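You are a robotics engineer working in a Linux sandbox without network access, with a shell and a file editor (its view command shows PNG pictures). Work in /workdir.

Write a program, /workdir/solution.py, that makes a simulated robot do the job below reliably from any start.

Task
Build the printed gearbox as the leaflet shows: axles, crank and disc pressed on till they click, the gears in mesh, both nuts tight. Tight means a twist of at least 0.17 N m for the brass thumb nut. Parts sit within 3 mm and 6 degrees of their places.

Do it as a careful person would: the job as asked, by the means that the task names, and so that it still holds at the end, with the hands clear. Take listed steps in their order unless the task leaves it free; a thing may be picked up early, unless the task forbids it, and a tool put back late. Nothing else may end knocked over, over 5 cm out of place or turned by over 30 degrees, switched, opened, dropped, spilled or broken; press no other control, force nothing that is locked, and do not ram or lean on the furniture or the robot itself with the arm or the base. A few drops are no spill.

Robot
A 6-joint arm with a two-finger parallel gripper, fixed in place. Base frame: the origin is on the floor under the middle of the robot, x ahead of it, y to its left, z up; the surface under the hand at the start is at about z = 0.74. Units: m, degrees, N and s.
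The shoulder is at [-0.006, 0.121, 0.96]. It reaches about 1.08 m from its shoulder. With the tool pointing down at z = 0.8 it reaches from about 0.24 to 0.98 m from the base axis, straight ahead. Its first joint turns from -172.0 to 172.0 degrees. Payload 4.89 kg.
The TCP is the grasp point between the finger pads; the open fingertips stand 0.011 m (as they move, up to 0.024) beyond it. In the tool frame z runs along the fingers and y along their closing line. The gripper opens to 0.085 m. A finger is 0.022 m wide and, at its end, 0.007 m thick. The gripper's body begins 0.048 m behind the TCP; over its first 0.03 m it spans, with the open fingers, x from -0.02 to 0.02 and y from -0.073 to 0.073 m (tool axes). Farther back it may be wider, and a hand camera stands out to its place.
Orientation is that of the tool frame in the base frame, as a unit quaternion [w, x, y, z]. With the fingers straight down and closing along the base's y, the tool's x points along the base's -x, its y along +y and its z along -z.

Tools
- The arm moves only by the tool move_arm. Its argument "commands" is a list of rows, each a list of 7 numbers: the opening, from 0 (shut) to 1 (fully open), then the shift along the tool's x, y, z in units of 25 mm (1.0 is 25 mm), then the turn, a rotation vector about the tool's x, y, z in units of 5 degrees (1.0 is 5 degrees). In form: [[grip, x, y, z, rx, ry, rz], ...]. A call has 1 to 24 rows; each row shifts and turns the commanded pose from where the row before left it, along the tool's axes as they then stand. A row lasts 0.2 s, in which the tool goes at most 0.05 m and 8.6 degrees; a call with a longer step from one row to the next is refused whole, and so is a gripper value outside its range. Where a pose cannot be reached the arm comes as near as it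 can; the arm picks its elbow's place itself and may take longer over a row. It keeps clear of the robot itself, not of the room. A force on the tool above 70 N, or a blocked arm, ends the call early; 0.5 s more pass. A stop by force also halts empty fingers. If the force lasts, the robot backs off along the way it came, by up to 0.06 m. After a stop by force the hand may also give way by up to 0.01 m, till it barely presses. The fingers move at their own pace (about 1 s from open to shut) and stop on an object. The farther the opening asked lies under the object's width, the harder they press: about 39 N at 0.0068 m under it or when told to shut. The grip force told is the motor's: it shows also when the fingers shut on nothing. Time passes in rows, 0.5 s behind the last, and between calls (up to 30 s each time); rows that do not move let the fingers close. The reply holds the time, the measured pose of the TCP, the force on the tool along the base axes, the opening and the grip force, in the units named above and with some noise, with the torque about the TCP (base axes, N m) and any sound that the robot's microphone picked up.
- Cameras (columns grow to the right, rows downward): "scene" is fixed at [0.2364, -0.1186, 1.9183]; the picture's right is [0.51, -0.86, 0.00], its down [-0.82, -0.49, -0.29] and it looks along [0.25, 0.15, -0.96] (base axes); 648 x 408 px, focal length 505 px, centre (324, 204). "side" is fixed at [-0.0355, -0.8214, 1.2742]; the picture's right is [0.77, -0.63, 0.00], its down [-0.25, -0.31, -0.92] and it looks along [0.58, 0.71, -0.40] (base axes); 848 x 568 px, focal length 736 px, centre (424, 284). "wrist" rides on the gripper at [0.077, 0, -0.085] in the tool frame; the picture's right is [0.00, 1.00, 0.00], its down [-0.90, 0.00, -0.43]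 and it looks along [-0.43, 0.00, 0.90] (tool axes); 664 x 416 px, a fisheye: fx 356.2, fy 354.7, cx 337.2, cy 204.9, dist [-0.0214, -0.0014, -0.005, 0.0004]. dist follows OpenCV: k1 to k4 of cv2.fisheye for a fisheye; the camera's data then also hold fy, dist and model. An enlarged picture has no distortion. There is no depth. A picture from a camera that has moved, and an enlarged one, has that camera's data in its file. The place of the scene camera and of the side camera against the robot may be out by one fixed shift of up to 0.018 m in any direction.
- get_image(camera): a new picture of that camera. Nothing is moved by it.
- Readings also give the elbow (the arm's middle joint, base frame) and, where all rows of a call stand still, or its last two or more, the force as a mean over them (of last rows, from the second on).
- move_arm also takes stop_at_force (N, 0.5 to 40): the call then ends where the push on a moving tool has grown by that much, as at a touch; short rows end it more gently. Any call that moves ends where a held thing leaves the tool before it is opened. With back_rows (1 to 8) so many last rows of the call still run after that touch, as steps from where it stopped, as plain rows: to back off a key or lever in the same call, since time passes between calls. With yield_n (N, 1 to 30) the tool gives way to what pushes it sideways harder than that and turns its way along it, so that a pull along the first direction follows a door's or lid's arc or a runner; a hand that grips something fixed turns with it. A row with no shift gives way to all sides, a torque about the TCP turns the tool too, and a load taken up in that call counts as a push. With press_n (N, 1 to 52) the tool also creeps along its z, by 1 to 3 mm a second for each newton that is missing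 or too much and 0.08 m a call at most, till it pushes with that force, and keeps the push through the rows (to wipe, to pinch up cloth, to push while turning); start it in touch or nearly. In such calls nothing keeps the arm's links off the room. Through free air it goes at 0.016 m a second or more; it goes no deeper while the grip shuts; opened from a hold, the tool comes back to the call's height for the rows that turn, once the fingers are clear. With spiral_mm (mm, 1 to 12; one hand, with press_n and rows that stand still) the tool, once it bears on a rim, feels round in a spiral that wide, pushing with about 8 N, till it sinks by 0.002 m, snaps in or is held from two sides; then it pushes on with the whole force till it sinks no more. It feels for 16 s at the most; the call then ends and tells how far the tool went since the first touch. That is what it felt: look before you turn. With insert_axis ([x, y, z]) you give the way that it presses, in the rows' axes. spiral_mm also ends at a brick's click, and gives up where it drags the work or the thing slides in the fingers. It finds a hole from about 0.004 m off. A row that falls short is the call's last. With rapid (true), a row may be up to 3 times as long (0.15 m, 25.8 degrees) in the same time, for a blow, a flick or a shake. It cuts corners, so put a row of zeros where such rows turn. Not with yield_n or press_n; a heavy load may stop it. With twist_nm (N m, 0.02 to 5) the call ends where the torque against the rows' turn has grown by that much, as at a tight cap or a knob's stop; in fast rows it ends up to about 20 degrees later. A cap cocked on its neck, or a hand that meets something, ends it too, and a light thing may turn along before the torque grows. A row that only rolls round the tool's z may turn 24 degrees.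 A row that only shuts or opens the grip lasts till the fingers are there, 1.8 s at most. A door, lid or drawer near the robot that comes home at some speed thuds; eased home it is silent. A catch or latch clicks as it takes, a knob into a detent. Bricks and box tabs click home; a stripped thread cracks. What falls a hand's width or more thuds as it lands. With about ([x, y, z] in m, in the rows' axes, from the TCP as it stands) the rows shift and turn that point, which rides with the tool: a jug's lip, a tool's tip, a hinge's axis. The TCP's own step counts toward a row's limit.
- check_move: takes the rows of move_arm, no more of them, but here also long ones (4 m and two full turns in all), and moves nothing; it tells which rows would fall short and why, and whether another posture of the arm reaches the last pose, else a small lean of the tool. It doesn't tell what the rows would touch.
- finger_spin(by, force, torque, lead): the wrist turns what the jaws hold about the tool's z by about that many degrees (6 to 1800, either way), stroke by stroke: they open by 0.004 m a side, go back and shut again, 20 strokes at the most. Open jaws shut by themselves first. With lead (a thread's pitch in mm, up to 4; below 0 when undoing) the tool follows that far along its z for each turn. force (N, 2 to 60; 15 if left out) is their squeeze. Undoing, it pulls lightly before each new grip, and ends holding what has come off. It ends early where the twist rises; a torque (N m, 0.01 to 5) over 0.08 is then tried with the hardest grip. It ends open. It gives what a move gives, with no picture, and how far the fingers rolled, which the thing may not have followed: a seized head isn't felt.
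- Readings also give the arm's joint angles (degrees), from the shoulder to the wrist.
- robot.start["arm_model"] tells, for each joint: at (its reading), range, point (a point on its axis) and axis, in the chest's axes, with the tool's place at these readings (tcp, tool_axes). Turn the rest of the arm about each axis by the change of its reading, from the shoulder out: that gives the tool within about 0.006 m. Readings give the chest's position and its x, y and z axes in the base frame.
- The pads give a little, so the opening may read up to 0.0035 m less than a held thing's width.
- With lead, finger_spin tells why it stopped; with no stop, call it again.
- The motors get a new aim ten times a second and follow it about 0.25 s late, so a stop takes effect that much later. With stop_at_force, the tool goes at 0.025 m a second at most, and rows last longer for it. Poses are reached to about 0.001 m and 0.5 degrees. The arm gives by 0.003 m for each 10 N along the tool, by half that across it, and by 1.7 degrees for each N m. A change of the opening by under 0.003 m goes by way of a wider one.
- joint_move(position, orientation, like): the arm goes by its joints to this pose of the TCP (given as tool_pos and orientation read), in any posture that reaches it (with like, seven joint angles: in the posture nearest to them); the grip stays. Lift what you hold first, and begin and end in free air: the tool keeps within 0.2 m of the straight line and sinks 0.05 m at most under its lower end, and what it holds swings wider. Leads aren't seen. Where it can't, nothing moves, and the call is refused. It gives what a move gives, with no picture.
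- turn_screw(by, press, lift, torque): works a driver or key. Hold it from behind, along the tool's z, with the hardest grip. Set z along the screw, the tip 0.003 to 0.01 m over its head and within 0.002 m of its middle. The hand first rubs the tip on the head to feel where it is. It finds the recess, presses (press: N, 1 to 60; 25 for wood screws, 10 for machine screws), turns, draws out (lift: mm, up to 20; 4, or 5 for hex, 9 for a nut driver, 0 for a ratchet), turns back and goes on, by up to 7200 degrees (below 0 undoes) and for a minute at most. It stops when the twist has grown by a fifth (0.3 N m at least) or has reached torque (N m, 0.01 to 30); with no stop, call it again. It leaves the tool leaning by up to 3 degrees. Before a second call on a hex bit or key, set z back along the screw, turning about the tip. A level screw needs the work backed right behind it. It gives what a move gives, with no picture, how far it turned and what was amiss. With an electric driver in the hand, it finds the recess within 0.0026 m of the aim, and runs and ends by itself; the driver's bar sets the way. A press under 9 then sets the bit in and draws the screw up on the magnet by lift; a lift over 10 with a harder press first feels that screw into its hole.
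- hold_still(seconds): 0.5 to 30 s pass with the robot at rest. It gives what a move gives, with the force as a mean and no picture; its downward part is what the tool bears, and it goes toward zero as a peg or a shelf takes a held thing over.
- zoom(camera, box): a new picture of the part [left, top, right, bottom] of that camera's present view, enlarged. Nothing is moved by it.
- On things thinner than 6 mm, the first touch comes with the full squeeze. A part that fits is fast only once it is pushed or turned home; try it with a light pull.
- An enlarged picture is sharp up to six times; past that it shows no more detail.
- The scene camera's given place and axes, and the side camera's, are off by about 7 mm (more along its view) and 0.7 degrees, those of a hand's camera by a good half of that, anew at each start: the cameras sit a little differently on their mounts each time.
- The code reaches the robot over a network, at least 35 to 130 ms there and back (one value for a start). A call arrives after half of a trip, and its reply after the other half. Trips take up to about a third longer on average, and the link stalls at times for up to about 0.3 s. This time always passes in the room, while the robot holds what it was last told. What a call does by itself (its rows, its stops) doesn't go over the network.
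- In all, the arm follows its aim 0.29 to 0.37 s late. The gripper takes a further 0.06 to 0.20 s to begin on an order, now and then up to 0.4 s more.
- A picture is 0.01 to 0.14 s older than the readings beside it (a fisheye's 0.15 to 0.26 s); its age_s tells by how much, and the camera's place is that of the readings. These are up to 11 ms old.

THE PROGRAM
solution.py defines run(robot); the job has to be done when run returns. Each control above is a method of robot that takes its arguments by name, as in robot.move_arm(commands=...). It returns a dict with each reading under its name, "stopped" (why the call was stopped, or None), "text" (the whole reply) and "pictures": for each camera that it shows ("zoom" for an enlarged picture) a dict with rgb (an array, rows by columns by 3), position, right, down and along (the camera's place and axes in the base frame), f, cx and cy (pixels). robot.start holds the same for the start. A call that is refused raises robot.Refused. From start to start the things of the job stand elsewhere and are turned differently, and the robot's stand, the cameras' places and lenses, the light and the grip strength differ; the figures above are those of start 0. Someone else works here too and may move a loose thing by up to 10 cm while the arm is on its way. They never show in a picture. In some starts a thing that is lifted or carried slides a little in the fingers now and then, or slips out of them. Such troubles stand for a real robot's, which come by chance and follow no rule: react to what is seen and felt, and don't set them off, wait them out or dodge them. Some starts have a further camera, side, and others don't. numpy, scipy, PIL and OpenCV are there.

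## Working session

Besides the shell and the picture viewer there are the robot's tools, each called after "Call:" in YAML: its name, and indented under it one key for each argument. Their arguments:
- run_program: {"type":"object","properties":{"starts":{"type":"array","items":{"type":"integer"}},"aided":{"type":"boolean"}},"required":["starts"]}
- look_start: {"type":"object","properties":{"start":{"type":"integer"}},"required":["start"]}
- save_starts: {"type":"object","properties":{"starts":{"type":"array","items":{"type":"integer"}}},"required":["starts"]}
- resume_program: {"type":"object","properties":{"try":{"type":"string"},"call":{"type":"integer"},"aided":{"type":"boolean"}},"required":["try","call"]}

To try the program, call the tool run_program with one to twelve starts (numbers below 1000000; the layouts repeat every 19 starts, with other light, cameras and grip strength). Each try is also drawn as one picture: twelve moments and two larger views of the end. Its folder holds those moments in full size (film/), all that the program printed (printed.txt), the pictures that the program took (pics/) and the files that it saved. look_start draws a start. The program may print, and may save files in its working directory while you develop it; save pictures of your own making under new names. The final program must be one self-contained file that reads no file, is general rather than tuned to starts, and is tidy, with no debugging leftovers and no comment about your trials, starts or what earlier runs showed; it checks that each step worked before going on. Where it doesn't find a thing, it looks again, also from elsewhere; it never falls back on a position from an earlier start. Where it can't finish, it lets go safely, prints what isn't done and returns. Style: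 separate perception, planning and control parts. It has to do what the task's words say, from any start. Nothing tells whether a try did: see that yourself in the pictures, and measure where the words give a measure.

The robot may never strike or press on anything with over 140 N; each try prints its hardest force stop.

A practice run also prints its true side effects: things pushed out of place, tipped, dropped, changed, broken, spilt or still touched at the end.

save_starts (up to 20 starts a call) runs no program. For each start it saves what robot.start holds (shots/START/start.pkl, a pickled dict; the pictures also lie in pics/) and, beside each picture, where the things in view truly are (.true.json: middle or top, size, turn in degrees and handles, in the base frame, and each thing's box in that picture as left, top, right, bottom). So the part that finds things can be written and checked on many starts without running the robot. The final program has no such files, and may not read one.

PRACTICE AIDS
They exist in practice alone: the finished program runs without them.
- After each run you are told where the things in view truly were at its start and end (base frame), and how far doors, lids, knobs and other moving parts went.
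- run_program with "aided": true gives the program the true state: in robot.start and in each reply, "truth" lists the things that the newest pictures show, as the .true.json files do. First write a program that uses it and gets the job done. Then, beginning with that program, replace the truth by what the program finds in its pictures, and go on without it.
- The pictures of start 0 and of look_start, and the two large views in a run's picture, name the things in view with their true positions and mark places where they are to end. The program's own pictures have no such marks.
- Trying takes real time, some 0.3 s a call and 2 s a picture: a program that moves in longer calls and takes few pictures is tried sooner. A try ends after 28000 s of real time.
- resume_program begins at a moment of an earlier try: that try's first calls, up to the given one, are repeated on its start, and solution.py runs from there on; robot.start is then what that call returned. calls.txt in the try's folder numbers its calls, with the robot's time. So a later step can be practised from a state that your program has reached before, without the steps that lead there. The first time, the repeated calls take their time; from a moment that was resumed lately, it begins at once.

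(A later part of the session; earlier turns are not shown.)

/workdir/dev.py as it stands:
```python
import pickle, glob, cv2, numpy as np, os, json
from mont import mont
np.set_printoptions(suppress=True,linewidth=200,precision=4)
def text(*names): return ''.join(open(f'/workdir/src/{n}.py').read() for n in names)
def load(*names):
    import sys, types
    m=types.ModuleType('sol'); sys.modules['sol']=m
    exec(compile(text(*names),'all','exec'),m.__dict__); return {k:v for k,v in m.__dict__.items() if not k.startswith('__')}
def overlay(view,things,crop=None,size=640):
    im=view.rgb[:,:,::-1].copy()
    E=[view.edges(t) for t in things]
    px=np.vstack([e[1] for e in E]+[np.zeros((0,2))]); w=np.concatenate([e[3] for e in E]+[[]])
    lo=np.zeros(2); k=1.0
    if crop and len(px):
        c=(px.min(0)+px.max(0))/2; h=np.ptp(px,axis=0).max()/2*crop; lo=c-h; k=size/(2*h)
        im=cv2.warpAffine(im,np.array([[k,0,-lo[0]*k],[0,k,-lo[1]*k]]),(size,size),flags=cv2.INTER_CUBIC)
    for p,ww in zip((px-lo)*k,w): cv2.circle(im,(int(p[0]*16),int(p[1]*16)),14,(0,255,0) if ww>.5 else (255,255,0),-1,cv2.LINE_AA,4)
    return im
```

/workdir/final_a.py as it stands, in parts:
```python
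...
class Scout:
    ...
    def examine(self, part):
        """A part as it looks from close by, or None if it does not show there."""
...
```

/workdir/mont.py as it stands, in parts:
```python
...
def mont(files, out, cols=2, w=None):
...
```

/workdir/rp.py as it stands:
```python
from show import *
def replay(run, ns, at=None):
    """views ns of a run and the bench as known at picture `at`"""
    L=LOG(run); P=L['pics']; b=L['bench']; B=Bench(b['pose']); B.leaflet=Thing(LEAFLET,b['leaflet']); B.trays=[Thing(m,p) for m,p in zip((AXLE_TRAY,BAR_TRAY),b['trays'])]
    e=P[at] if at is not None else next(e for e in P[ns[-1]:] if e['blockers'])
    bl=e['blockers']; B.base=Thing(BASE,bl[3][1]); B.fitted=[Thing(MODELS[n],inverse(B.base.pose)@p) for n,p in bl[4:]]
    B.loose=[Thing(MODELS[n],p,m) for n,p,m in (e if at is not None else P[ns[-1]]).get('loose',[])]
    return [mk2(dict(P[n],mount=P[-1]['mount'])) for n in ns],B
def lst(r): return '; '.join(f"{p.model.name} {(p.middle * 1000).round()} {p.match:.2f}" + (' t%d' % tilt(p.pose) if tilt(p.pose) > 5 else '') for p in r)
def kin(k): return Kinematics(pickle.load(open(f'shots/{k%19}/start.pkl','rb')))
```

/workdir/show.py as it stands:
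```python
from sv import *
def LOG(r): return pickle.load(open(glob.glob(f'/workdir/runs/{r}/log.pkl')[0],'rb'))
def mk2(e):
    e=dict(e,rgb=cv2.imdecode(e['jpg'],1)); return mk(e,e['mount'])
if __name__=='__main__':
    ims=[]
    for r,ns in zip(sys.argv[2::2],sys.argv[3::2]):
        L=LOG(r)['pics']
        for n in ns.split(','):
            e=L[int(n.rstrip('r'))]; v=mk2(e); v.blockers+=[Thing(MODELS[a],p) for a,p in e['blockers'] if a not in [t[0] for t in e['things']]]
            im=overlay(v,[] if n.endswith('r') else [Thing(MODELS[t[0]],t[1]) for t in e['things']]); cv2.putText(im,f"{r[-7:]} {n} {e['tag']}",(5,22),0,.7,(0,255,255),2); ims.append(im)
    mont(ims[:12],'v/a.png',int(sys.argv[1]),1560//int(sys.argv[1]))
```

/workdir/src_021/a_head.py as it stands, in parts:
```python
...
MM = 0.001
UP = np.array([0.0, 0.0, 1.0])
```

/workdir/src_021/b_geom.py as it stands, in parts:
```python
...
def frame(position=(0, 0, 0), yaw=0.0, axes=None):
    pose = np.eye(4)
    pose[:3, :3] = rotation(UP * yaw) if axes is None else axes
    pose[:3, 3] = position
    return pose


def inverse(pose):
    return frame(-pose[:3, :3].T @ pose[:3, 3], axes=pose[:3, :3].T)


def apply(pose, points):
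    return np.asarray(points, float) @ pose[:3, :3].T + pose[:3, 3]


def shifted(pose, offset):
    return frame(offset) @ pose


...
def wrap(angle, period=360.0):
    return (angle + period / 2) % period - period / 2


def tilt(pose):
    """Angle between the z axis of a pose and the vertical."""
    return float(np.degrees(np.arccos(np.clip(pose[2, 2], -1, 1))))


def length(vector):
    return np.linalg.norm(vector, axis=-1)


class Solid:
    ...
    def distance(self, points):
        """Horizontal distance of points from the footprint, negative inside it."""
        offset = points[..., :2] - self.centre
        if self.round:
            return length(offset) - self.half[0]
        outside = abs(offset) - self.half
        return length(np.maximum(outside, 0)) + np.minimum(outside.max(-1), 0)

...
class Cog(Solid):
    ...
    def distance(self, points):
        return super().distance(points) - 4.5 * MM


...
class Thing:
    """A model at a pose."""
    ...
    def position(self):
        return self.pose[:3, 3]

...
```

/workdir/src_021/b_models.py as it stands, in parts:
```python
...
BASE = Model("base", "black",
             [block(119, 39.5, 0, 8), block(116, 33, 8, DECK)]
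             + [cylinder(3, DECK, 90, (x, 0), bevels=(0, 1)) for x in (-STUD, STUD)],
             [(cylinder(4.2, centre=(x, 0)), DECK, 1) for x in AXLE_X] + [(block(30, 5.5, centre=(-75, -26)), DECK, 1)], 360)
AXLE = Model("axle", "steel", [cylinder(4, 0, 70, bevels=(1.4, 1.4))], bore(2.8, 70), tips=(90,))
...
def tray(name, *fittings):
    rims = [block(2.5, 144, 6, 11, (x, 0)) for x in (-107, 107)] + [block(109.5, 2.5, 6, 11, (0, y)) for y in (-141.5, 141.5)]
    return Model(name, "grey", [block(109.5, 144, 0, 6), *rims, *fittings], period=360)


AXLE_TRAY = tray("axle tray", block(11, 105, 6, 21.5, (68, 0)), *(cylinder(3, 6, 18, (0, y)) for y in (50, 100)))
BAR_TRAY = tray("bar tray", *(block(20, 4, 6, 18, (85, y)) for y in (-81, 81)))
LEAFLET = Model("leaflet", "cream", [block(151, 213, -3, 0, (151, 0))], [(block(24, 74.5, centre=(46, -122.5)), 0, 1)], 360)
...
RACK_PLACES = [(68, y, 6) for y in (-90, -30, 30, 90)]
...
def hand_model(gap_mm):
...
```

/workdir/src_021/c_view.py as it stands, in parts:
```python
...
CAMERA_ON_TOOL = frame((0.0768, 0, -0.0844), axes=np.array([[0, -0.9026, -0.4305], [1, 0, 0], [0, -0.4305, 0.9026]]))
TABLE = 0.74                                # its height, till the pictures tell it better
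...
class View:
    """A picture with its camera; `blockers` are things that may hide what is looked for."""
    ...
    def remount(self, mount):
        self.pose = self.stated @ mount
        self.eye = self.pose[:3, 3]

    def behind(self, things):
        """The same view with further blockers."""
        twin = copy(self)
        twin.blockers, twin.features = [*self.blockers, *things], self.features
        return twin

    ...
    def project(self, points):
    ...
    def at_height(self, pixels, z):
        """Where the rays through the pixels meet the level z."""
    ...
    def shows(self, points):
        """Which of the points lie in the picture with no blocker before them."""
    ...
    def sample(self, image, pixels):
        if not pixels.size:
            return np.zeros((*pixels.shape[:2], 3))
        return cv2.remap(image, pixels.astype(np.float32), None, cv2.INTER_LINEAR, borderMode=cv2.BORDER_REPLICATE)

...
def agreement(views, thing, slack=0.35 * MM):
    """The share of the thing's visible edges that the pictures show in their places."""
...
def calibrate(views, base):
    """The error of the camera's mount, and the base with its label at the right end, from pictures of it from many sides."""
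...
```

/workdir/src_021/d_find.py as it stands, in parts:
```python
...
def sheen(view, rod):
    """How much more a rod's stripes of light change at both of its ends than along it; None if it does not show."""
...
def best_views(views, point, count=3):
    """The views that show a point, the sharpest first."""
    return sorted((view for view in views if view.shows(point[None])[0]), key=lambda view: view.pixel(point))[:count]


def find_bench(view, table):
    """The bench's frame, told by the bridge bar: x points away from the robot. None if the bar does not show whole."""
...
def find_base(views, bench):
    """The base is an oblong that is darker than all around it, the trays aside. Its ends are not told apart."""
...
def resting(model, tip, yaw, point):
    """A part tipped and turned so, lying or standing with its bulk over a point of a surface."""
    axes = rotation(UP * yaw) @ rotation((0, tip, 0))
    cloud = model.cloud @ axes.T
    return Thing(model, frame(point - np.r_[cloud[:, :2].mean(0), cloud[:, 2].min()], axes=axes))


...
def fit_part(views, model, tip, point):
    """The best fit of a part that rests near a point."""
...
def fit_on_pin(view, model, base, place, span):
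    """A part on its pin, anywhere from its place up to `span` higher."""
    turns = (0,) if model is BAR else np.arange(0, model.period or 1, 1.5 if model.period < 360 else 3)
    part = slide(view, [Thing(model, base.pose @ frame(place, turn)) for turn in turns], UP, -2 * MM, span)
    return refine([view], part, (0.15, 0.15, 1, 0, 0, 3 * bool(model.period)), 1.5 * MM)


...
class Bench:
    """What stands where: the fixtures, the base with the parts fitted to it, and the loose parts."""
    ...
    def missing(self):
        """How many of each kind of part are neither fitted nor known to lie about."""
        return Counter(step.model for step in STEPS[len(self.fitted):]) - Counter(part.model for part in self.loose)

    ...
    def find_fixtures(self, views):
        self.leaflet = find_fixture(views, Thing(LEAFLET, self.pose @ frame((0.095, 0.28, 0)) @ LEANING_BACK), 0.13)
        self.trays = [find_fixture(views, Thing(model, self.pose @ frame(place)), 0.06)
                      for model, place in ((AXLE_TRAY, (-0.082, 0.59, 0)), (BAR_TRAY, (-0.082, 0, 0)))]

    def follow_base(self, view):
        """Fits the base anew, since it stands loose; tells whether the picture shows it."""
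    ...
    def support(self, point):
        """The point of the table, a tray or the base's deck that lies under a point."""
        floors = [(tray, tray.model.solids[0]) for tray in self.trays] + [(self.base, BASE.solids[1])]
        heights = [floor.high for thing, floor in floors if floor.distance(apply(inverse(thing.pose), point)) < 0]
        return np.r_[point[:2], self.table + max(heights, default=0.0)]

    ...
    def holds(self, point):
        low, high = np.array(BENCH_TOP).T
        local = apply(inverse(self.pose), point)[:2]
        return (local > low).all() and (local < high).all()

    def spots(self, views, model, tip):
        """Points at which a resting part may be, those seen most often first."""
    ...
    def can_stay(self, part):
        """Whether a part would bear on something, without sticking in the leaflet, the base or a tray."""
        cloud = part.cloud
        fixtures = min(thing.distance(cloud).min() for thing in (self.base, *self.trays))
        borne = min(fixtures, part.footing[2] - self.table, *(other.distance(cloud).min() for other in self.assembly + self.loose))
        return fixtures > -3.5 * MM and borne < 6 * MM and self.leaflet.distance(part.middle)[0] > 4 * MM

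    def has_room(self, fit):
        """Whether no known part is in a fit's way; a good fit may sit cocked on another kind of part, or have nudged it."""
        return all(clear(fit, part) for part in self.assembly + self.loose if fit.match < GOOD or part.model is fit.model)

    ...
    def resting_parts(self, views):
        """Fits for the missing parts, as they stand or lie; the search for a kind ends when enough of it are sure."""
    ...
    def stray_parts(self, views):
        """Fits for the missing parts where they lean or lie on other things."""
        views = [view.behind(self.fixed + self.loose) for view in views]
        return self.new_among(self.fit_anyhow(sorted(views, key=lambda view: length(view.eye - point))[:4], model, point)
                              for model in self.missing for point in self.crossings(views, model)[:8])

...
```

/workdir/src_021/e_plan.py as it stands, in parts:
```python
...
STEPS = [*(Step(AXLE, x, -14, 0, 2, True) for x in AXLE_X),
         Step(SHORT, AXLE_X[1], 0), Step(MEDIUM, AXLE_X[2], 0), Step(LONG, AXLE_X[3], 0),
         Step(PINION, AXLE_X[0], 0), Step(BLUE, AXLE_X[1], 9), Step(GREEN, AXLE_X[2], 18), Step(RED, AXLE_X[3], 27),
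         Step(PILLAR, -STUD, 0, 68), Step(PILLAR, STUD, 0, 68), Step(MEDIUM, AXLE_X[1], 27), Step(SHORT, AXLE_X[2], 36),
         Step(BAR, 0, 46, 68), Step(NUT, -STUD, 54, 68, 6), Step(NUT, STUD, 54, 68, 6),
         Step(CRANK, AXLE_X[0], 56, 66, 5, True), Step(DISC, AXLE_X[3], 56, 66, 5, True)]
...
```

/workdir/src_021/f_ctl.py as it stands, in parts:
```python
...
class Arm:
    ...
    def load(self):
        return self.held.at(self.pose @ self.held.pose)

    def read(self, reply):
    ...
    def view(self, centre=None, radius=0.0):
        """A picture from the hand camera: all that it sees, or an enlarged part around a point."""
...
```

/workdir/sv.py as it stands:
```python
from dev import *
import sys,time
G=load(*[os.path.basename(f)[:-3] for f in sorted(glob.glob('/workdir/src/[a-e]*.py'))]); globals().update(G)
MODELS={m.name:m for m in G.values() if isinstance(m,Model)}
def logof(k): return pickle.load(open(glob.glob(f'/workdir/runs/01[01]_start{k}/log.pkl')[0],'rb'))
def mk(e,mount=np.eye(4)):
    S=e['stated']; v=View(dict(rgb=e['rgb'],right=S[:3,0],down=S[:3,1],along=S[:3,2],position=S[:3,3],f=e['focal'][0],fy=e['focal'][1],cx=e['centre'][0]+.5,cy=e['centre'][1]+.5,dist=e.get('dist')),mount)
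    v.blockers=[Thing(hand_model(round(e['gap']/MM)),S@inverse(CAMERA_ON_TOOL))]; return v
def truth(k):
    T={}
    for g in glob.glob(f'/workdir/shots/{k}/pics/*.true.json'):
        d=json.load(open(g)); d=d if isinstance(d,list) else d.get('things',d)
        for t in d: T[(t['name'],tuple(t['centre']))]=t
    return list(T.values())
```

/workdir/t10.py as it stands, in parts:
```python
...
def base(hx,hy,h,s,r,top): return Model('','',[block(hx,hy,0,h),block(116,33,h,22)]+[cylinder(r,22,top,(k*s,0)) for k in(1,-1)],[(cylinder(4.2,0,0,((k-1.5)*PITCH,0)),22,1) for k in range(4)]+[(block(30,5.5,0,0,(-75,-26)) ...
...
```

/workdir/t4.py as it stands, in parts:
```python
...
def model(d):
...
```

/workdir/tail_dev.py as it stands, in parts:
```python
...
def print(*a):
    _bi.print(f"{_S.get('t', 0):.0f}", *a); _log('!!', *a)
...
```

```bash
cd /workdir && cat > fp.py <<'EOF'
"""replay from the pics folder of a final-build run"""
from sv import *
def V(run,n,mount=np.eye(4),gap=85):
    p=glob.glob(f'/workdir/runs/{run}/pics/{n:03d}_*.png')[-1]
    d=json.load(open(p[:-3]+'json')); d['rgb']=cv2.imread(p)[:,:,::-1].copy()
    v=View(d,mount); v.blockers=[Thing(hand_model(gap),v.stated@inverse(CAMERA_ON_TOOL))]; v.n=n; return v
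def nums(run,kind): return [int(os.path.basename(p)[:3]) for p in sorted(glob.glob(f'/workdir/runs/{run}/pics/*_{kind}.png'))]
def setup(run):
    f=f'/workdir/runs/{run}/setup.pkl'
    if not os.path.exists(f):
        d=json.load(open(f'/workdir/runs/{run}/pics/000_scene.json')); d['rgb']=cv2.imread(f'/workdir/runs/{run}/pics/000_scene.png')[:,:,::-1].copy()
        B=Bench(find_bench(View(d),TABLE)); z=nums(run,'zoom'); w=[n for n in nums(run,'wrist') if 0<n<z[0]]
        views=[V(run,n) for n in w]; B.find_fixtures(views); base=find_base(views,B)
        cal=[V(run,n) for n in z[:9]]; mount,base=calibrate(cal,base); B.base=base; B.pose[2,3]=base.position[2]
        for v in views: v.remount(mount)
        B.find_fixtures(views); loose=[]
        for fit in sorted(B.resting_parts(views), key=lambda fit: 0.15 * bool(fit.tip) - fit.match):
            if B.missing[fit.model]: B.loose.append(fit)
        pickle.dump(dict(pose=B.pose,leaflet=B.leaflet.pose,trays=[t.pose for t in B.trays],base=base.pose,match=base.match,mount=mount,loose=[(p.model.name,p.pose,p.match) for p in B.loose]),open(f,'wb'))
    b=pickle.load(open(f,'rb')); B=Bench(b['pose']); B.leaflet=Thing(LEAFLET,b['leaflet']); B.trays=[Thing(m,p) for m,p in zip((AXLE_TRAY,BAR_TRAY),b['trays'])]
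    B.base=Thing(BASE,b['base'],b['match']); B.loose=[Thing(MODELS[n],p,m) for n,p,m in b['loose']]
    return B,b['mount']
def lst(r): return '; '.join(f"{p.model.name} {(p.middle * 1000).round()} {p.match:.2f}" + (' t%d' % tilt(p.pose) if tilt(p.pose) > 5 else '') for p in r)
EOF
cat > t90.py <<'EOF'
from fp import *
run='023_start79'; B,M=setup(run); print(B.base.position,B.base.yaw,B.base.match,M[:3,3]); print(lst(B.loose))
ax=[p for p in B.loose if p.model is AXLE]; ax.sort(key=lambda p:p.position[1]); B.loose.remove(ax[0])
st=STEPS[0]; place=apply(B.base.pose,st.place)
for ns in ([76,79,83],[96,100,103],[244,247,251]):
    vs=[V(run,n,M) for n in ns]; fits=[]
    for v in vs:
        B.follow_base(v.behind([Thing(AXLE,B.base.pose@frame(st.place))]))
        f=fit_on_pin(v.behind(B.fixed),AXLE,B.base,st.place,st.travel); fits.append(f)
    vb=[v.behind(B.fixed) for v in vs]
    print([( (apply(inverse(B.base.pose),f.position)-st.place).round(4)*1000, round(f.match,2), round(agreement(vb,f),2)) for f in fits])
    f=fit_part(vb,AXLE,0,B.support(place)); print('  standing',(apply(inverse(B.base.pose),f.position)-st.place).round(4)*1000,f.match,[round(agreement([v],f),2) for v in vb])
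vs=[V(run,n,M) for n in (264,266,268)]
t=time.time(); print('resting',lst(B.resting_parts(vs)),time.time()-t); print('stray',lst(B.stray_parts(vs)))
print('fisheye standing', fit_part([v.behind(B.fixed) for v in vs],AXLE,0,B.support(place)).match)
EOF
python t90.py
```

```text
Traceback (most recent call last):
  File "/workdir/t90.py", line 2, in <module>
    run='023_start79'; B,M=setup(run); print(B.base.position,B.base.yaw,B.base.match,M[:3,3]); print(lst(B.loose))
                           ~~~~~^^^^^
  File "/workdir/fp.py", line 12, in setup
    B=Bench(find_bench(View(d),TABLE)); z=nums(run,'zoom'); w=[n for n in nums(run,'wrist') if 0<n<z[0]]
  File "all", line 916, in __init__
ValueError: matmul: Input operand 0 does not have enough dimensions (has 0, gufunc core with signature (n?,k),(k,m?)->(n?,m?) requires 1)
```

```bash
cd /workdir && python - <<'EOF'
s=open('fp.py').read()
s=s.replace("""        d=json.load(open(f'/workdir/runs/{run}/pics/000_scene.json')); d['rgb']=cv2.imread(f'/workdir/runs/{run}/pics/000_scene.png')[:,:,::-1].copy()
        B=Bench(find_bench(View(d),TABLE)); z""","""        for p in sorted(glob.glob(f'/workdir/runs/{run}/pics/00*_s*.png')+glob.glob(f'/workdir/runs/{run}/pics/000_w*.png')):
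            d=json.load(open(p[:-3]+'json')); d['rgb']=cv2.imread(p)[:,:,::-1].copy(); pose=find_bench(View(d),TABLE)
            if pose is not None: break
        B=Bench(pose); z""")
open('fp.py','w').write(s)
EOF
python t90.py
```

```text
[0.6126 0.0121 0.739 ] -89.8717041315195 0.8815899790409901 [-0.0041 -0.0041 -0.0034]
medium spacer [539.  96. 748.] 0.96; pillar [774. 356. 762.] 0.96; thumb nut [580. 378. 751.] 0.95; disc [ 568. -410.  757.] 0.94; thumb nut [578. 198. 751.] 0.93; medium spacer [516. -93. 748.] 0.91; long spacer [597. 416. 758.] 0.90; short spacer [620. 507. 743.] 0.90; pillar [720. 238. 768.] 0.89; short spacer [465. 134. 743.] 0.87; bridge bar [ 729. -285.  761.] 0.83; crank [ 605. -235.  765.] 0.81; pinion [538.   3. 772.] 0.74; output gear [ 458. -173.  758.] 0.67; green gear [715.  80. 748.] 0.63; blue gear [ 910. -263.  748.] 0.62; axle [690. 216. 780.] 0.47; axle [689. 335. 780.] 0.45; axle [693. 396. 780.] 0.44; axle [ 718. -239.  749.] 0.51 t90
[(array([ 0.9, -0.3,  7.7]), np.float64(0.2), np.float64(0.15)), (array([ 0.9,  0.3, 11.5]), np.float64(0.18), np.float64(0.15)), (array([-0. ,  0. , -0.4]), np.float64(0.41), np.float64(0.26))]
  standing [-6.1  3.7 14. ] 0.5922434986740301 [np.float64(0.78), np.float64(0.85), np.float64(0.18)]
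[(array([ 0.6,  0.1, -0.1]), np.float64(0.15), np.float64(0.13)), (array([ 1. , -0. ,  4.3]), np.float64(0.18), np.float64(0.12)), (array([-0.1,  0.1, 11.1]), np.float64(0.53), np.float64(0.36))]
  standing [-6.2  4.1 14. ] 0.6350852052611826 [np.float64(0.85), np.float64(0.89), np.float64(0.19)]
[(array([0.7, 0.1, 1.3]), np.float64(0.1), np.float64(0.11)), (array([0.4, 0.4, 5.3]), np.float64(0.19), np.float64(0.14)), (array([ 0. , -0. , -0.4]), np.float64(0.16), np.float64(0.13))]
  standing [-9.   7.2 14. ] 0.7226773713752547 [np.float64(0.7), np.float64(0.82), np.float64(0.61)]
resting axle [689. 277. 780.] 0.46; axle [613. 122. 765.] 0.41 t90 12.240099668502808
stray 
fisheye standing 0.7776070731815539
```

```bash
cd /workdir && cat > t91.py <<'EOF'
import glob,re
for f in sorted(glob.glob('runs/01[6-9]_*/trace.txt')+glob.glob('runs/02*/trace.txt')):
    L=open(f).read().split('\n'); seq=[]; 
    def flush(nxt):
        global seq
        if len(seq)>1 and max(s[3] for s in seq)>0.33: print(f[5:-10],seq[0][0],seq[0][1],' '.join(f'({s[2]:.0f} {s[3]:.2f} p{s[4]})' for s in seq),'->',nxt[:90])
        seq=[]
    pic=None
    for l in L:
        m=re.match(r'\s*([\d.]+)\s+pic (\d+) (.*)',l)
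        if m: pic=m.group(2)
        m=re.match(r'\s*([\d.]+)\s+on pin (.*?) \[(.*?)\] yaw .* m ([\d.]+)',l)
        if m: seq.append((m.group(1),m.group(2),float(m.group(3).split()[2]),float(m.group(4)),pic)); continue
        if seq and not ('on_pin' in l or ' base ' in l): flush(l[8:].strip())
EOF
python t91.py | cut -c1-190
```

```text
016_start7 207.1 axle (1 0.78 p37) (1 0.77 p38) -> ===== 3 the axle at x = 58 mm
019_start49 1274.7 short spacer (10 0.35 p219) (10 0.37 p220) -> send<travel [496.1 -59.  902.7]  F [0.2, 0.1, 0.6] Mz -0.01 gap 0.0851 0.1
019_start52 1215.6 short spacer (1 0.77 p207) (1 0.74 p208) -> ===== 15 the bridge bar at x = 0 mm
019_start52 1242.6 bridge bar (0 0.90 p213) (0 0.89 p214) -> ===== 16 the thumb nut at x = -104 mm
019_start54 592.4 output gear (0 0.87 p108) (0 0.88 p109) -> ===== 11 the pillar at x = -104 mm
019_start60 657.7 output gear (-0 0.89 p112) (-0 0.90 p113) -> ===== 11 the pillar at x = -104 mm
019_start60 684.7 pillar (1 0.75 p118) (1 0.79 p119) -> ===== 12 the pillar at x = 104 mm
019_start60 711.5 pillar (-1 0.80 p124) (-1 0.78 p125) -> ===== 13 the medium spacer at x = -19 mm
020_start14 1152.6 pillar (0 0.81 p201) (0 0.79 p202) -> ===== 12 the pillar at x = 104 mm
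020_start17 777.7 pillar (0 0.77 p124) (0 0.73 p125) -> ===== 12 the pillar at x = 104 mm
020_start17 1264.3 bridge bar (1 0.92 p209) (1 0.91 p210) -> ===== 16 the thumb nut at x = -104 mm
```

```bash
cd /workdir && cat > t92.py <<'EOF'
import glob,re,collections,numpy as np
D=collections.defaultdict(list); N=collections.defaultdict(list)
for f in sorted(glob.glob('runs/01[5-9]_*/trace.txt')+glob.glob('runs/02*/trace.txt')):
    L=open(f).read().split('\n'); seq=[]
    for l in L:
        m=re.match(r'\s*([\d.]+)\s+on pin (.*?) \[(.*?)\] yaw .* m ([\d.]+)',l)
        if m: seq.append((m.group(2),float(m.group(3).split()[2]),float(m.group(4)),f[5:-10],m.group(1))); continue
        if seq and not ('on_pin' in l or ' base ' in l):
            (D if '=====' in l or max(s[2] for s in seq)>0.4 else N)[seq[0][0]].append(seq); seq=[]
for k,v in D.items():
    m=np.sort([s[0][2] for s in v]); print(k,len(m),m[:8],'median',np.median(m),'| absent max',np.sort([max(x[2] for x in s) for s in N[k]])[-4:])
for k,v in D.items():
    for s in v:
        if s[0][2]<0.56 or s[0][1]>2.4: print(s)
EOF
python t92.py | cut -c1-220
```

```text
axle 227 [0.58 0.58 0.59 0.59 0.6  0.6  0.62 0.62] median 0.8 | absent max [0.14 0.16 0.18 0.21]
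short spacer 88 [0.41 0.48 0.49 0.5  0.51 0.53 0.54 0.56] median 0.74 | absent max [0.32 0.34 0.34 0.37]
medium spacer 85 [0.51 0.6  0.62 0.65 0.65 0.68 0.68 0.69] median 0.81 | absent max [0.31 0.31 0.37 0.39]
long spacer 53 [0.66 0.67 0.68 0.69 0.72 0.75 0.75 0.75] median 0.81 | absent max []
pinion 52 [0.71 0.73 0.73 0.74 0.75 0.76 0.77 0.77] median 0.815 | absent max [0.12 0.16 0.19 0.2 ]
blue gear 41 [0.55 0.59 0.6  0.6  0.62 0.63 0.64 0.64] median 0.72 | absent max [0.13 0.14 0.2  0.22]
green gear 44 [0.52 0.54 0.58 0.58 0.61 0.61 0.61 0.61] median 0.67 | absent max [0.15 0.16 0.18 0.18]
output gear 49 [0.76 0.79 0.83 0.83 0.83 0.84 0.84 0.84] median 0.87 | absent max [0.14 0.15 0.16 0.16]
pillar 96 [0.56 0.56 0.57 0.59 0.61 0.61 0.62 0.64] median 0.765 | absent max [0.22 0.22 0.23 0.39]
bridge bar 48 [0.43 0.67 0.82 0.85 0.86 0.87 0.87 0.87] median 0.93 | absent max [0.27 0.31 0.36 0.37]
thumb nut 82 [0.44 0.5  0.53 0.56 0.56 0.56 0.57 0.58] median 0.68 | absent max [0.28 0.34 0.36 0.38]
crank 40 [0.41 0.42 0.57 0.6  0.6  0.61 0.61 0.61] median 0.685 | absent max [0.33 0.33 0.35 0.36]
disc 38 [0.64 0.64 0.65 0.65 0.66 0.66 0.68 0.71] median 0.8 | absent max [0.18 0.19 0.23 0.27]
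[('axle', 12.0, 0.69, '015_start10', '142.3')]
[('axle', 13.7, 0.59, '018_start50', '152.8')]
[('axle', 13.6, 0.6, '018_start50', '155.3')]
[('short spacer', -0.5, 0.49, '015_start11', '678.6'), ('short spacer', 0.6, 0.79, '015_start11', '682.9')]
[('short spacer', -1.0, 0.53, '015_start13', '285.6'), ('short spacer', -0.6, 0.83, '015_start13', '289.9')]
[('short spacer', -1.3, 0.48, '017_start21', '800.4')]
[('short spacer', -1.0, 0.51, '017_start21', '804.7')]
[('short spacer', -0.0, 0.54, '018_start43', '732.9')]
[('short spacer', -1.0, 0.41, '019_start49', '1264.3')]
[('short spacer', 0.0, 0.5, '020_start2', '1093.4')]
[('medium spacer', -1.1, 0.51, '017_start21', '354.8')]
[('blue gear', -0.6, 0.55, '019_start59', '452.0')]
[('green gear', 6.3, 0.58, '019_start60', '595.0')]
[('green gear', 6.5, 0.52, '019_start60', '599.5')]
[('green gear', 6.7, 0.54, '019_start60', '606.8')]
[('bridge bar', 21.0, 0.67, '019_start59', '997.7')]
[('bridge bar', 22.3, 0.43, '019_start59', '1008.7')]
[('thumb nut', 2.5, 0.56, '016_start16', '1226.6')]
[('thumb nut', 4.3, 0.68, '016_start16', '1340.0')]
[('thumb nut', 4.2, 0.7, '016_start18', '1040.4')]
[('thumb nut', 4.5, 0.72, '016_start3', '887.2')]
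[('thumb nut', 4.7, 0.73, '016_start3', '985.5')]
[('thumb nut', 4.6, 0.63, '019_start49', '1503.3')]
[('thumb nut', 3.7, 0.56, '019_start49', '1606.1')]
[('thumb nut', 5.2, 0.7, '019_start59', '1140.5')]
[('thumb nut', -2.0, 0.5, '019_start59', '1172.7')]
[('thumb nut', 4.9, 0.58, '019_start59', '1276.9')]
[('thumb nut', -1.3, 0.44, '019_start60', '968.1')]
[('thumb nut', 4.4, 0.75, '019_start60', '1085.5')]
[('thumb nut', 4.3, 0.75, '019_start60', '1200.4')]
[('thumb nut', 4.3, 0.74, '019_start64', '1405.2')]
[('thumb nut', 4.1, 0.74, '020_start0', '1087.2')]
[('thumb nut', 4.5, 0.7, '020_start0', '1149.3')]
[('thumb nut', 4.7, 0.72, '020_start13', '940.2')]
[('thumb nut', 5.6, 0.76, '020_start14', '1580.9')]
[('thumb nut', 5.6, 0.65, '020_start14', '1584.9')]
[('thumb nut', 4.7, 0.68, '020_start14', '1620.0')]
[('thumb nut', 5.6, 0.66, '020_start16', '1085.7')]
[('thumb nut', 4.9, 0.57, '020_start2', '1388.0')]
[('thumb nut', 5.1, 0.59, '020_start2', '1444.4')]
[('thumb nut', 4.3, 0.64, '020_start9', '1093.0')]
[('thumb nut', 4.7, 0.78, '021_start10', '1048.7')]
[('thumb nut', 4.5, 0.61, '021_start2', '1528.7')]
[('thumb nut', 4.8, 0.69, '021_start4', '1817.9')]
[('thumb nut', 0.8, 0.53, '021_start64', '1259.3')]
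[('crank', -2.0, 0.42, '019_start49', '1631.3')]
[('crank', 0.4, 0.41, '021_start4', '1016.4')]
```

```bash
cd /workdir && cat > t92.py <<'EOF'
import glob,re,collections,numpy as np
for f in sorted(glob.glob('runs/01[5-9]_*/trace.txt')+glob.glob('runs/02*/trace.txt')):
    L=open(f).read().split('\n'); seq=[]; pic=None
    def flush(l):
        global seq
        if len(seq)>1 and max(s[2] for s in seq)>0.4 and not (seq[0][2]>0.55 and seq[0][1]<2.5) and not (seq[0][0]=='thumb nut' and min(s[2] for s in seq)>.5): print(f[5:-10],seq[0][4],seq[0][0],' '.join(f'({s[1]:.0f} {s[2]:.2f} p{s[3]})' for s in seq),'->',l[8:70].strip())
        seq=[]
    for l in L:
        m=re.match(r'\s*([\d.]+)\s+pic (\d+) (.*)',l)
        if m:
            pic=m.group(2)
            if 'on_pin' not in l: flush(l)
            continue
        m=re.match(r'\s*([\d.]+)\s+on pin (.*?) \[(.*?)\] yaw .* m ([\d.]+)',l)
        if m:
            seq.append((m.group(2),float(m.group(3).split()[2]),float(m.group(4)),pic,m.group(1)))
            if len(seq)==3 or seq[-1][2]>.55 and (len(seq)>1 or seq[-1][1]<2.5): flush('')
            continue
EOF
python t92.py | cut -c1-220
```

```text
015_start10 142.3 axle (12 0.69 p24) (-0 0.80 p25) -> 
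015_start11 678.6 short spacer (-0 0.49 p111) (1 0.79 p112) -> 
015_start13 285.6 short spacer (-1 0.53 p51) (-1 0.83 p52) -> 
017_start20 682.8 pillar (68 0.39 p106) (-0 0.75 p107) -> 
017_start21 354.8 medium spacer (-1 0.51 p57) (0 0.60 p58) -> 
017_start21 800.4 short spacer (-1 0.48 p119) (-1 0.51 p120) (1 0.61 p121) -> 
018_start43 732.9 short spacer (-0 0.54 p117) (0 0.70 p118) -> 
018_start50 152.8 axle (14 0.59 p32) (14 0.60 p33) -> 
019_start49 1264.3 short spacer (-1 0.41 p217) (10 0.28 p218) (10 0.35 p219) -> 
019_start49 1631.3 crank (-2 0.42 p280) (5 0.23 p281) (8 0.23 p282) -> 
019_start59 997.7 bridge bar (21 0.67 p176) (22 0.37 p177) (22 0.43 p178) -> 
019_start59 1172.7 thumb nut (-2 0.50 p204) (5 0.12 p205) (5 0.10 p206) -> 
019_start60 595.0 green gear (6 0.58 p102) (6 0.52 p103) (7 0.54 p104) -> 
019_start60 968.1 thumb nut (-1 0.44 p170) (5 0.07 p171) (6 0.11 p172) -> 
020_start2 1093.4 short spacer (0 0.50 p189) (0 0.81 p190) -> 
021_start4 1016.4 crank (0 0.41 p163) (10 0.25 p164) (8 0.21 p165) -> 
```

```bash
cd /workdir && cat > t93.py <<'EOF'
from fp import *
run='023_start79'; B,M=setup(run)
B.loose=[p for p in B.loose if not(p.model is AXLE and (p.tip or p.position[1]<.3))]
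B.loose.append(Thing(AXLE,B.trays[0].pose@frame(np.array(RACK_PLACES[1])*MM),.5))
B.loose=[p for p in B.loose if not(p.model is AXLE and p.position[1]<.3)]
B.fitted=[Thing(AXLE,frame(STEPS[0].place))]
v=V(run,326,M); B.follow_base(v); print(B.base.position,B.missing)
loc=lambda f:(apply(inverse(B.base.pose),f.middle)*1000).round(1)
tr=fit_part([v.behind(B.fixed)],AXLE,90,apply(B.base.pose,(-.069,0,.022))); print('true',loc(tr),tr.yaw,tr.match, sheen(v.behind(B.fixed),tr))
ims=[overlay(v.behind(B.fixed),[tr])]
w=V(run,399,M).behind(B.fixed); f=fit_part([w],AXLE,90,tr.footing); print('399',loc(f),f.yaw,f.match,agreement([w],tr),sheen(w,tr)); ims.append(overlay(w,[f]))
for ns in ([366,369,373,376,379,381,383,385,388],[406,409,411,413,415,417,419,421,423],[440,444,447,449,451,453,455,458,460]):
    vs=[V(run,n,M) for n in ns]; r=B.resting_parts(vs); print(ns[0],[(loc(f),round(f.yaw),round(f.match,2)) for f in r])
    vb=[v.behind(B.fixed) for v in vs]
    sp=B.spots(vb,AXLE,90); d=[length(p-tr.middle) for p in sp]; print('  spots',len(sp),'nearest',np.sort(d)[:3],np.argmin(d))
    near=best_views(vb,tr.middle); f=fit_part(near,AXLE,90,tr.footing); print('  at truth',loc(f),f.match,agreement(near,f),[sheen(v,f) for v in near],B.has_room(f),B.can_stay(f))
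    ims.append(overlay(near[0],[f],3))
mont(ims,'v/a.png',3,520)
EOF
python t93.py
```

```text
[0.612 0.012 0.739] Counter({Model(name='axle', colour='steel', solids=[<sol.Solid object at 0x7f43a0ea0d50>], marks=[(<sol.Solid object at 0x7f43a12cbb60>, 70, 1), (<sol.Solid object at 0x7f43a12cbc50>, 0, -1)], period=0.0, tips=(90,)): 1})
true [-69.6  -0.6  26. ] -180.35814856883465 0.5630252100840336 0.2520152
399 [-67.9  -0.9  26. ] -16.503369053007034 0.0 0.36069253145251423 0.26551557
366 [(array([ 70.7, 305. ,   4. ]), -3, np.float64(0.8)), (array([-69. ,  -2.5,  26. ]), 2, np.float64(0.58)), (array([ 699.8, -138.8,    4. ]), -266, np.float64(0.48))]
  spots 125 nearest [0.0053 0.0201 0.0251] 52
  at truth [-68.6  -0.3  26. ] 0.558192333410809 0.558192333410809 [np.float32(0.24580088), np.float32(0.32556012), np.float32(0.27495593)] True True
406 [(array([667.2,  39.4,   4. ]), 0, np.float64(0.69)), (array([446.8, 108. ,  10. ]), 1, np.float64(0.61)), (array([219.8, 100.2,  10. ]), -90, np.float64(0.53)), (array([194.9, 136.2,  10. ]), -101, np.float64(0.47)), (array([-171.4, -366.4,    4. ]), -270, np.float64(0.46)), (array([112.8,  -6.7,  26. ]), -180, np.float64(0.44))]
  spots 115 nearest [0.0151 0.0169 0.0242] 91
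  at truth [-67.8  -2.2  26. ] 0.5697629795249867 0.5697629795249867 [np.float32(0.22212853), np.float32(0.8485697)] True True
440 [(array([-291. , -393.9,    4. ]), -221, np.float64(0.55)), (array([250.5, 102.8,  10. ]), -84, np.float64(0.48)), (array([-157.1,   78.4,   10. ]), -181, np.float64(0.47)), (array([110.6,  -5.4,  26. ]), -180, np.float64(0.45))]
  spots 116 nearest [0.016  0.0286 0.0412] 23
  at truth [-67.8  -1.1  26. ] 0.6284223215649765 0.6284223215649765 [np.float32(0.28053695), np.float32(0.31584778), np.float32(0.4020497)] True True
```

View /workdir/v/a.png

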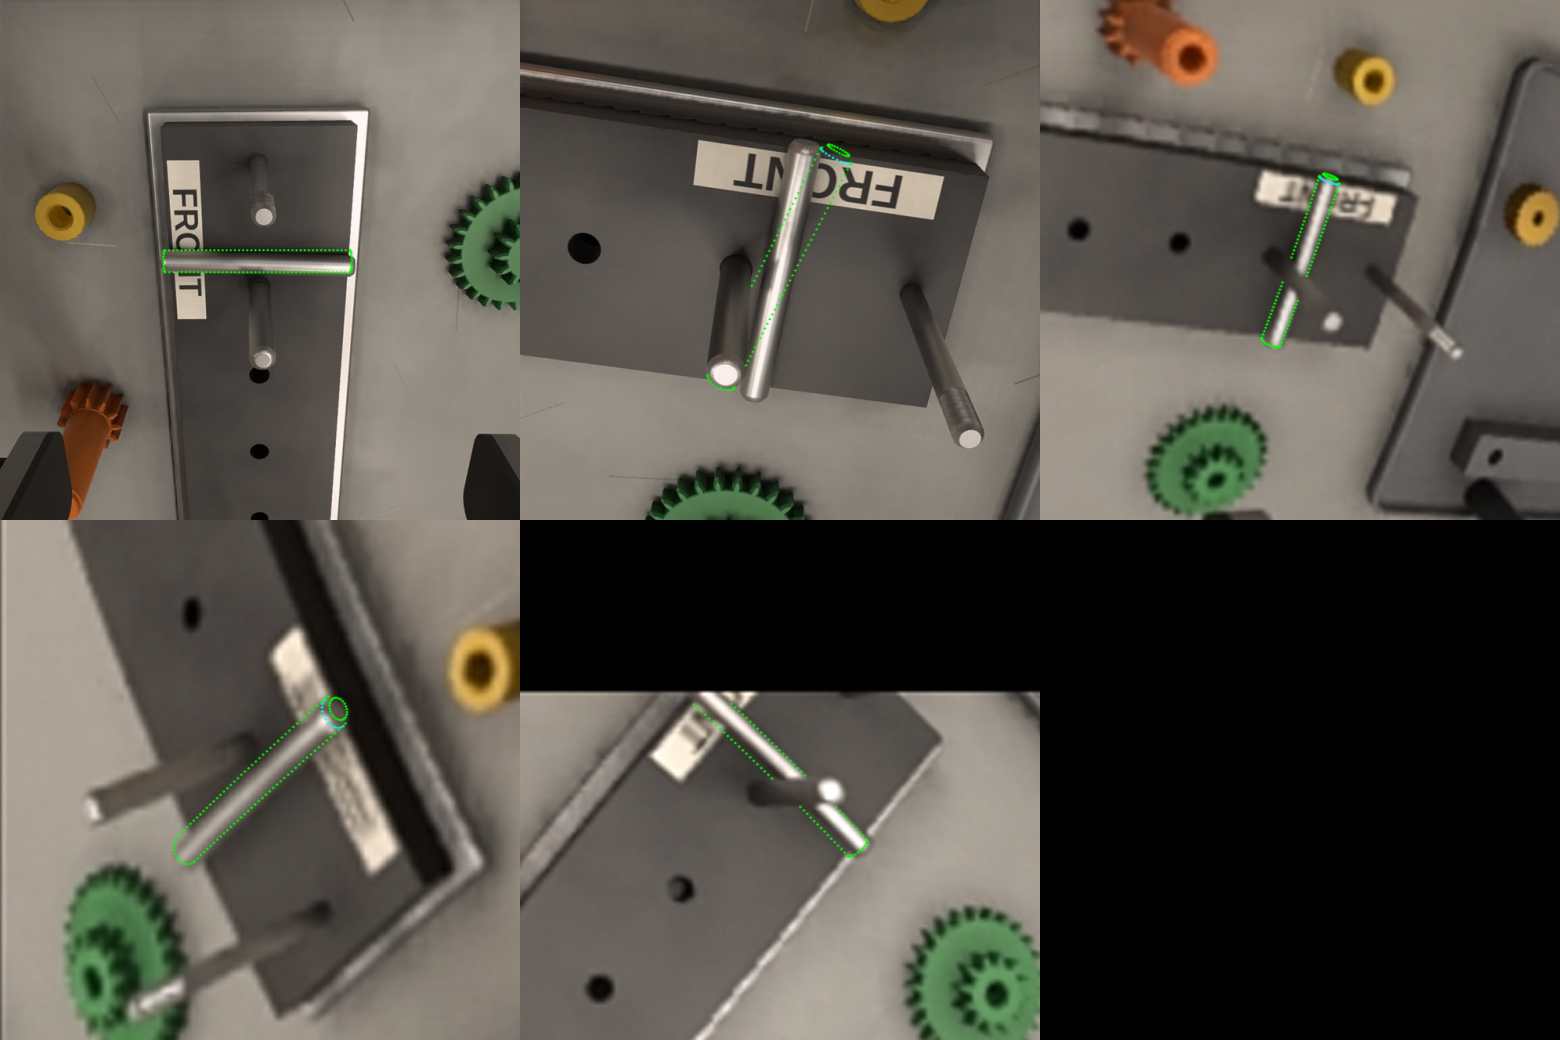

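```bash
cd /workdir
cat > t94.py <<'EOF'
import glob,re,pickle
cases=[]
for f in sorted(glob.glob('runs/01[5-9]_*/trace.txt')+glob.glob('runs/02*/trace.txt')):
    L=open(f).read().split('\n'); run=f[5:-10]; groups=[]; cur=[]; lastfit=None
    for l in L:
        m=re.match(r'\s*([\d.]+)\s+pic (\d+) (.*)',l)
        if m and 'scan' in m.group(3): cur.append(int(m.group(2)))
        if re.match(r'\s*[\d.]+ resting',l):
            groups.append((cur,l[8:200])); cur=[]
        if '!!' in l and ('slipped' in l or 'INDUCED' in l) or '=====' in l: groups=[]; cur=[]
        m=re.match(r'\s*([\d.]+)\s+refit axle \[(.*?)\] yaw (\S+) tilt (\S+) m (\S+)',l)
        if m: lastfit=(m.group(1),m.group(2),m.group(3),float(m.group(4)),m.group(5))
        if 'in hand' in l and 'axle' in l and lastfit:
            if groups and lastfit[3]>20:
                print(run,lastfit,[g[0] for g in groups]); cases.append((run,float(lastfit[0]),[g[0] for g in groups]))
            groups=[]; lastfit=None
pickle.dump(cases,open('axcases.pkl','wb'))
EOF
python t94.py; ls runs/*/log.pkl | wc -l
```

```text
016_start1 ('389.7', '556.8 149.9 765.3', '41.4', 90.0, '0.87') [[55, 56, 57]]
018_start39 ('268.4', '717.2 161.2 765.1', '-187.3', 90.0, '0.87') [[46, 47, 48]]
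018_start44 ('245.7', '728.7 259.1 764.7', '49.3', 90.0, '0.93') [[33, 34, 35]]
019_start49 ('307.5', '413.6  90.9 743.5', '48.0', 90.0, '0.89') [[39, 40, 41], [43, 44, 45, 46]]
019_start53 ('312.0', '736.1 174.8 741.2', '-52.9', 68.8, '0.75') [[44, 45, 46]]
020_start17 ('364.2', '643.4  77.2 765.4', '-140.7', 90.0, '0.85') [[40, 41, 42], [50, 51, 52, 53], [58, 59, 60]]
90
```

```bash
cd /workdir && cat > axd.py <<'EOF'
from rp import *
import fp
def cases():
    for run,t,groups in pickle.load(open('axcases.pkl','rb')):
        P=LOG(run)['pics']; e=[e for e in P if abs(e['t']-t)<0.06 and e['things']][-1]; tr=Thing(AXLE,e['things'][0][1])
        for g in groups[-1:] if run=='020_start17' else groups:
            vs,B=replay(run,g,g[-1]); yield run+' %d'%g[0],vs,B,tr
    run='023_start79'; B0,M=fp.setup(run)
    for ns in ([366,369,373,376,379,381,383,385,388],[406,409,411,413,415,417,419,421,423],[440,444,447,449,451,453,455,458,460],[505,507,509],[519,521,523,525],[610,612,614],[635,637,639,641],[659,661,663],[676,678,680,682]):
        B=Bench(B0.pose); B.leaflet=Thing(LEAFLET,B0.leaflet.pose); B.trays=[Thing(m,t.pose) for m,t in zip((AXLE_TRAY,BAR_TRAY),B0.trays)]; B.base=Thing(BASE,shifted(B0.base.pose,(-.0006,0,0)))
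        B.loose=[Thing(MODELS[p.model.name],p.pose,p.match) for p in B0.loose if p.model.name!='axle']
        k=1 if ns[0]<500 else 2 if ns[0]<600 else 3
        B.fitted=[Thing(AXLE,frame(s.place)) for s in STEPS[:k]]; B.loose+=[Thing(AXLE,B.trays[0].pose@frame(np.array(p)*MM),.5) for p in RACK_PLACES[k+1:]]
        vs=[]
        for n in ns:
            p=glob.glob(f'/workdir/runs/{run}/pics/{n:03d}_*.png')[-1]; d=json.load(open(p[:-3]+'json')); d['rgb']=cv2.imread(p)[:,:,::-1].copy()
            v=View(d,M); v.blockers=[Thing(hand_model(85),v.stated@inverse(CAMERA_ON_TOOL))]; vs.append(v)
        yield run+' %d'%ns[0],vs,B,resting(AXLE,90,B.base.yaw+90,apply(B.base.pose,(-.0685,-.001,.022)))
EOF
cat > t95.py <<'EOF'
from axd import *
def supports(B,points):
    floors=[(tray,tray.model.solids[0]) for tray in B.trays]+[(B.base,BASE.solids[1])]
    heights=np.max([(floor.distance(apply(inverse(thing.pose),points))<0)*floor.high for thing,floor in floors],axis=0)
    return np.concatenate([points[...,:2],B.table+heights[...,None]],-1)
def rods(view,B,count=6):
    cell,half=1.5*MM,170
    run=np.arange(-half,half+1)*cell
    centre=view.at_height(view.centre,B.table)
    points=supports(B,centre+np.stack(np.meshgrid(run,run,[0]),-1)[:,:,0])+UP*AXLE.radius
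    shown=view.shows(points.reshape(-1,3)).reshape(points.shape[:2]).astype(np.float32)
    level=view.sample(view.features,view.project(points))[...,0]
    plan=cv2.merge([shown,shown*level,shown*level**2]); size=plan.shape[:2]
    best,yaws=np.zeros(size,np.float32),np.zeros(size)
    for yaw in range(0,180,4):
        turn=cv2.getRotationMatrix2D((half,half),yaw,1)
        t=cv2.warpAffine(plan,turn,size)
        w,s,q=cv2.split(cv2.blur(t,(39,1))); mean=s/(w+1e-6)
        inside=np.sqrt(np.maximum(cv2.blur(q-s*mean,(1,5))/(cv2.blur(w,(1,5))+1e-6),0))
        we,se,_=cv2.split(cv2.blur(t,(3,1))); end=se/(we+1e-6)
        ends=[np.sqrt(np.maximum(cv2.blur((np.roll(end,k,1)-mean)**2*(np.roll(we,k,1)>.5),(1,5)),0)) for k in (-27,27)]
        across=np.sqrt(np.maximum(cv2.blur(mean**2,(1,7))-cv2.blur(mean,(1,7))**2,0))
        score=(np.minimum(np.minimum(*ends),2*across)-inside)*(cv2.blur(w,(1,7))>.6)
        score=cv2.warpAffine(score,turn,size,flags=cv2.WARP_INVERSE_MAP|cv2.INTER_LINEAR)
        yaws[score>best]=yaw; best=np.maximum(best,score)
    out=[]
    while len(out)<count:
        i=np.unravel_index(best.argmax(),size)
        if best[i]<=0: break
        if B.holds(points[i]):
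            r=resting(AXLE,90,yaws[i],points[i]-UP*AXLE.radius); r.match=best[i]; out.append(r)
        best[length(points-points[i])<15*MM]=0
    return out
if __name__=='__main__':
  for name,vs,B,tr in cases():
    vb=[v.behind(B.fixed+B.loose) for v in vs]; t=time.time(); s=''
    for v in vb:
        if v.shows(tr.cloud).mean()<.3: continue
        r=rods(v,B,20); k=[i for i,x in enumerate(r) if length(x.middle-tr.middle)<10*MM]
        s+=f' [d{length(v.eye-tr.middle):.2f} '+(f'#{k[0]} {r[k[0]].match:.2f} off{length(r[k[0]].middle-tr.middle)*1000:.0f} y{wrap(r[k[0]].yaw-tr.yaw,180):.0f}' if k else '--')+f' top {r[0].match:.2f}]'
    print(name,s,'%.1fs'%(time.time()-t))
EOF
python t95.py
```

```text
016_start1 55  [d0.30 #2 0.22 off5 y3 top 1.82] [d0.31 #4 0.20 off5 y-1 top 2.36] [d0.32 #6 0.25 off5 y-1 top 1.34] 1.5s
018_start39 46  [d0.35 #4 0.27 off3 y-1 top 0.35] [d0.34 #2 0.25 off6 y-1 top 0.33] [d0.34 #3 0.27 off5 y-1 top 0.80] 1.3s
018_start44 33  [d0.33 #3 0.15 off4 y-1 top 0.25] [d0.33 -- top 0.25] [d0.32 #1 0.31 off2 y-1 top 0.35] 1.3s
019_start49 39  [d0.37 -- top 0.77] [d0.41 -- top 1.73] 0.9s
019_start49 43  [d0.29 #9 0.19 off3 y0 top 0.49] [d0.24 -- top 2.01] [d0.33 -- top 0.64] [d0.37 #19 0.14 off1 y0 top 0.60] 1.7s
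019_start53 44  [d0.33 -- top 3.05] [d0.33 -- top 2.15] [d0.32 -- top 3.13] 1.2s
020_start17 58  [d0.33 #8 0.18 off3 y1 top 1.65] [d0.33 #5 0.20 off3 y1 top 2.26] [d0.33 #6 0.24 off4 y1 top 1.81] 1.3s
023_start79 366  [d0.43 -- top 2.23] [d0.37 -- top 2.17] [d0.40 #18 0.17 off9 y-0 top 2.17] [d0.53 -- top 0.55] [d0.77 -- top 0.47] 2.1s
023_start79 406  [d0.48 -- top 0.35] [d0.43 -- top 3.04] [d0.43 -- top 2.17] [d0.53 #6 0.39 off10 y-0 top 1.97] 1.7s
023_start79 440  [d0.57 -- top 2.63] [d0.47 #7 0.28 off10 y4 top 2.93] [d0.49 -- top 1.87] [d0.36 -- top 2.20] [d0.47 -- top 1.77] 2.0s
023_start79 505  [d0.43 #3 0.37 off8 y-0 top 2.07] 0.4s
023_start79 519  [d0.35 -- top 2.86] [d0.36 -- top 1.99] 0.8s
023_start79 610  0.0s
023_start79 635  0.0s
023_start79 659  [d0.47 #19 0.14 off8 y-0 top 2.08] 0.4s
023_start79 676  [d0.39 -- top 3.01] 0.4s
```

```bash
cd /workdir && python - <<'EOF'
s=open('t95.py').read()
s=s.replace("(cv2.blur(w,(1,7))>.6)","(cv2.erode(w,np.ones((7,1)))>.6)")
open('t95.py','w').write(s)
EOF
python t95.py; cat > t96.py <<'EOF'
from t95 import *
ims=[]
for name,vs,B,tr in cases():
    if name.split()[1] in ('33','39','44','366','519','43'):
        vb=sorted([v.behind(B.fixed+B.loose) for v in vs],key=lambda v:length(v.eye-tr.middle))
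        for v in vb[:2]:
            im=overlay(v,rods(v,B,6)); p=v.project(tr.middle); cv2.circle(im,(int(p[0]),int(p[1])),45,(0,0,255),1); cv2.putText(im,name,(5,22),0,.7,(0,255,255),2); ims.append(im)
mont(ims[:12],'v/a.png',3,520)
EOF
python t96.py
```

```text
016_start1 55  [d0.30 #1 0.22 off5 y3 top 0.30] [d0.31 #1 0.20 off5 y-1 top 0.25] [d0.32 #1 0.25 off5 y-1 top 0.25] 1.4s
018_start39 46  [d0.35 #1 0.27 off3 y-1 top 0.27] [d0.34 #1 0.25 off6 y-1 top 0.28] [d0.34 #1 0.27 off5 y-1 top 0.32] 1.2s
018_start44 33  [d0.33 #3 0.15 off4 y-1 top 0.25] [d0.33 #16 0.10 off7 y-5 top 0.24] [d0.32 #0 0.31 off2 y-1 top 0.31] 1.2s
019_start49 39  [d0.37 -- top 0.16] [d0.41 #18 0.10 off6 y0 top 0.25] 0.8s
019_start49 43  [d0.29 #8 0.19 off3 y0 top 0.49] [d0.24 -- top 0.36] [d0.33 -- top 0.64] [d0.37 #13 0.14 off1 y0 top 0.60] 1.6s
019_start53 44  [d0.33 -- top 0.26] [d0.33 -- top 0.32] [d0.32 -- top 0.34] 1.1s
020_start17 58  [d0.33 #0 0.18 off3 y1 top 0.18] [d0.33 #1 0.20 off3 y1 top 0.24] [d0.33 #1 0.24 off4 y1 top 0.29] 1.4s
023_start79 366  [d0.43 -- top 0.32] [d0.37 #18 0.09 off3 y-0 top 0.32] [d0.40 -- top 0.39] [d0.53 -- top 0.36] [d0.77 -- top 0.47] 2.1s
023_start79 406  [d0.48 -- top 0.27] [d0.43 -- top 0.43] [d0.43 -- top 0.36] [d0.53 #1 0.32 off0 y-0 top 0.34] 1.6s
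023_start79 440  [d0.57 -- top 0.44] [d0.47 #0 0.28 off10 y4 top 0.28] [d0.49 -- top 0.46] [d0.36 -- top 0.29] [d0.47 -- top 0.29] 2.1s
023_start79 505  [d0.43 #0 0.37 off8 y-0 top 0.37] 0.4s
023_start79 519  [d0.35 -- top 0.30] [d0.36 -- top 0.46] 0.7s
023_start79 610  0.0s
023_start79 635  0.0s
023_start79 659  [d0.47 #5 0.14 off8 y-0 top 0.45] 0.3s
023_start79 676  [d0.39 -- top 0.23] 0.3s
```

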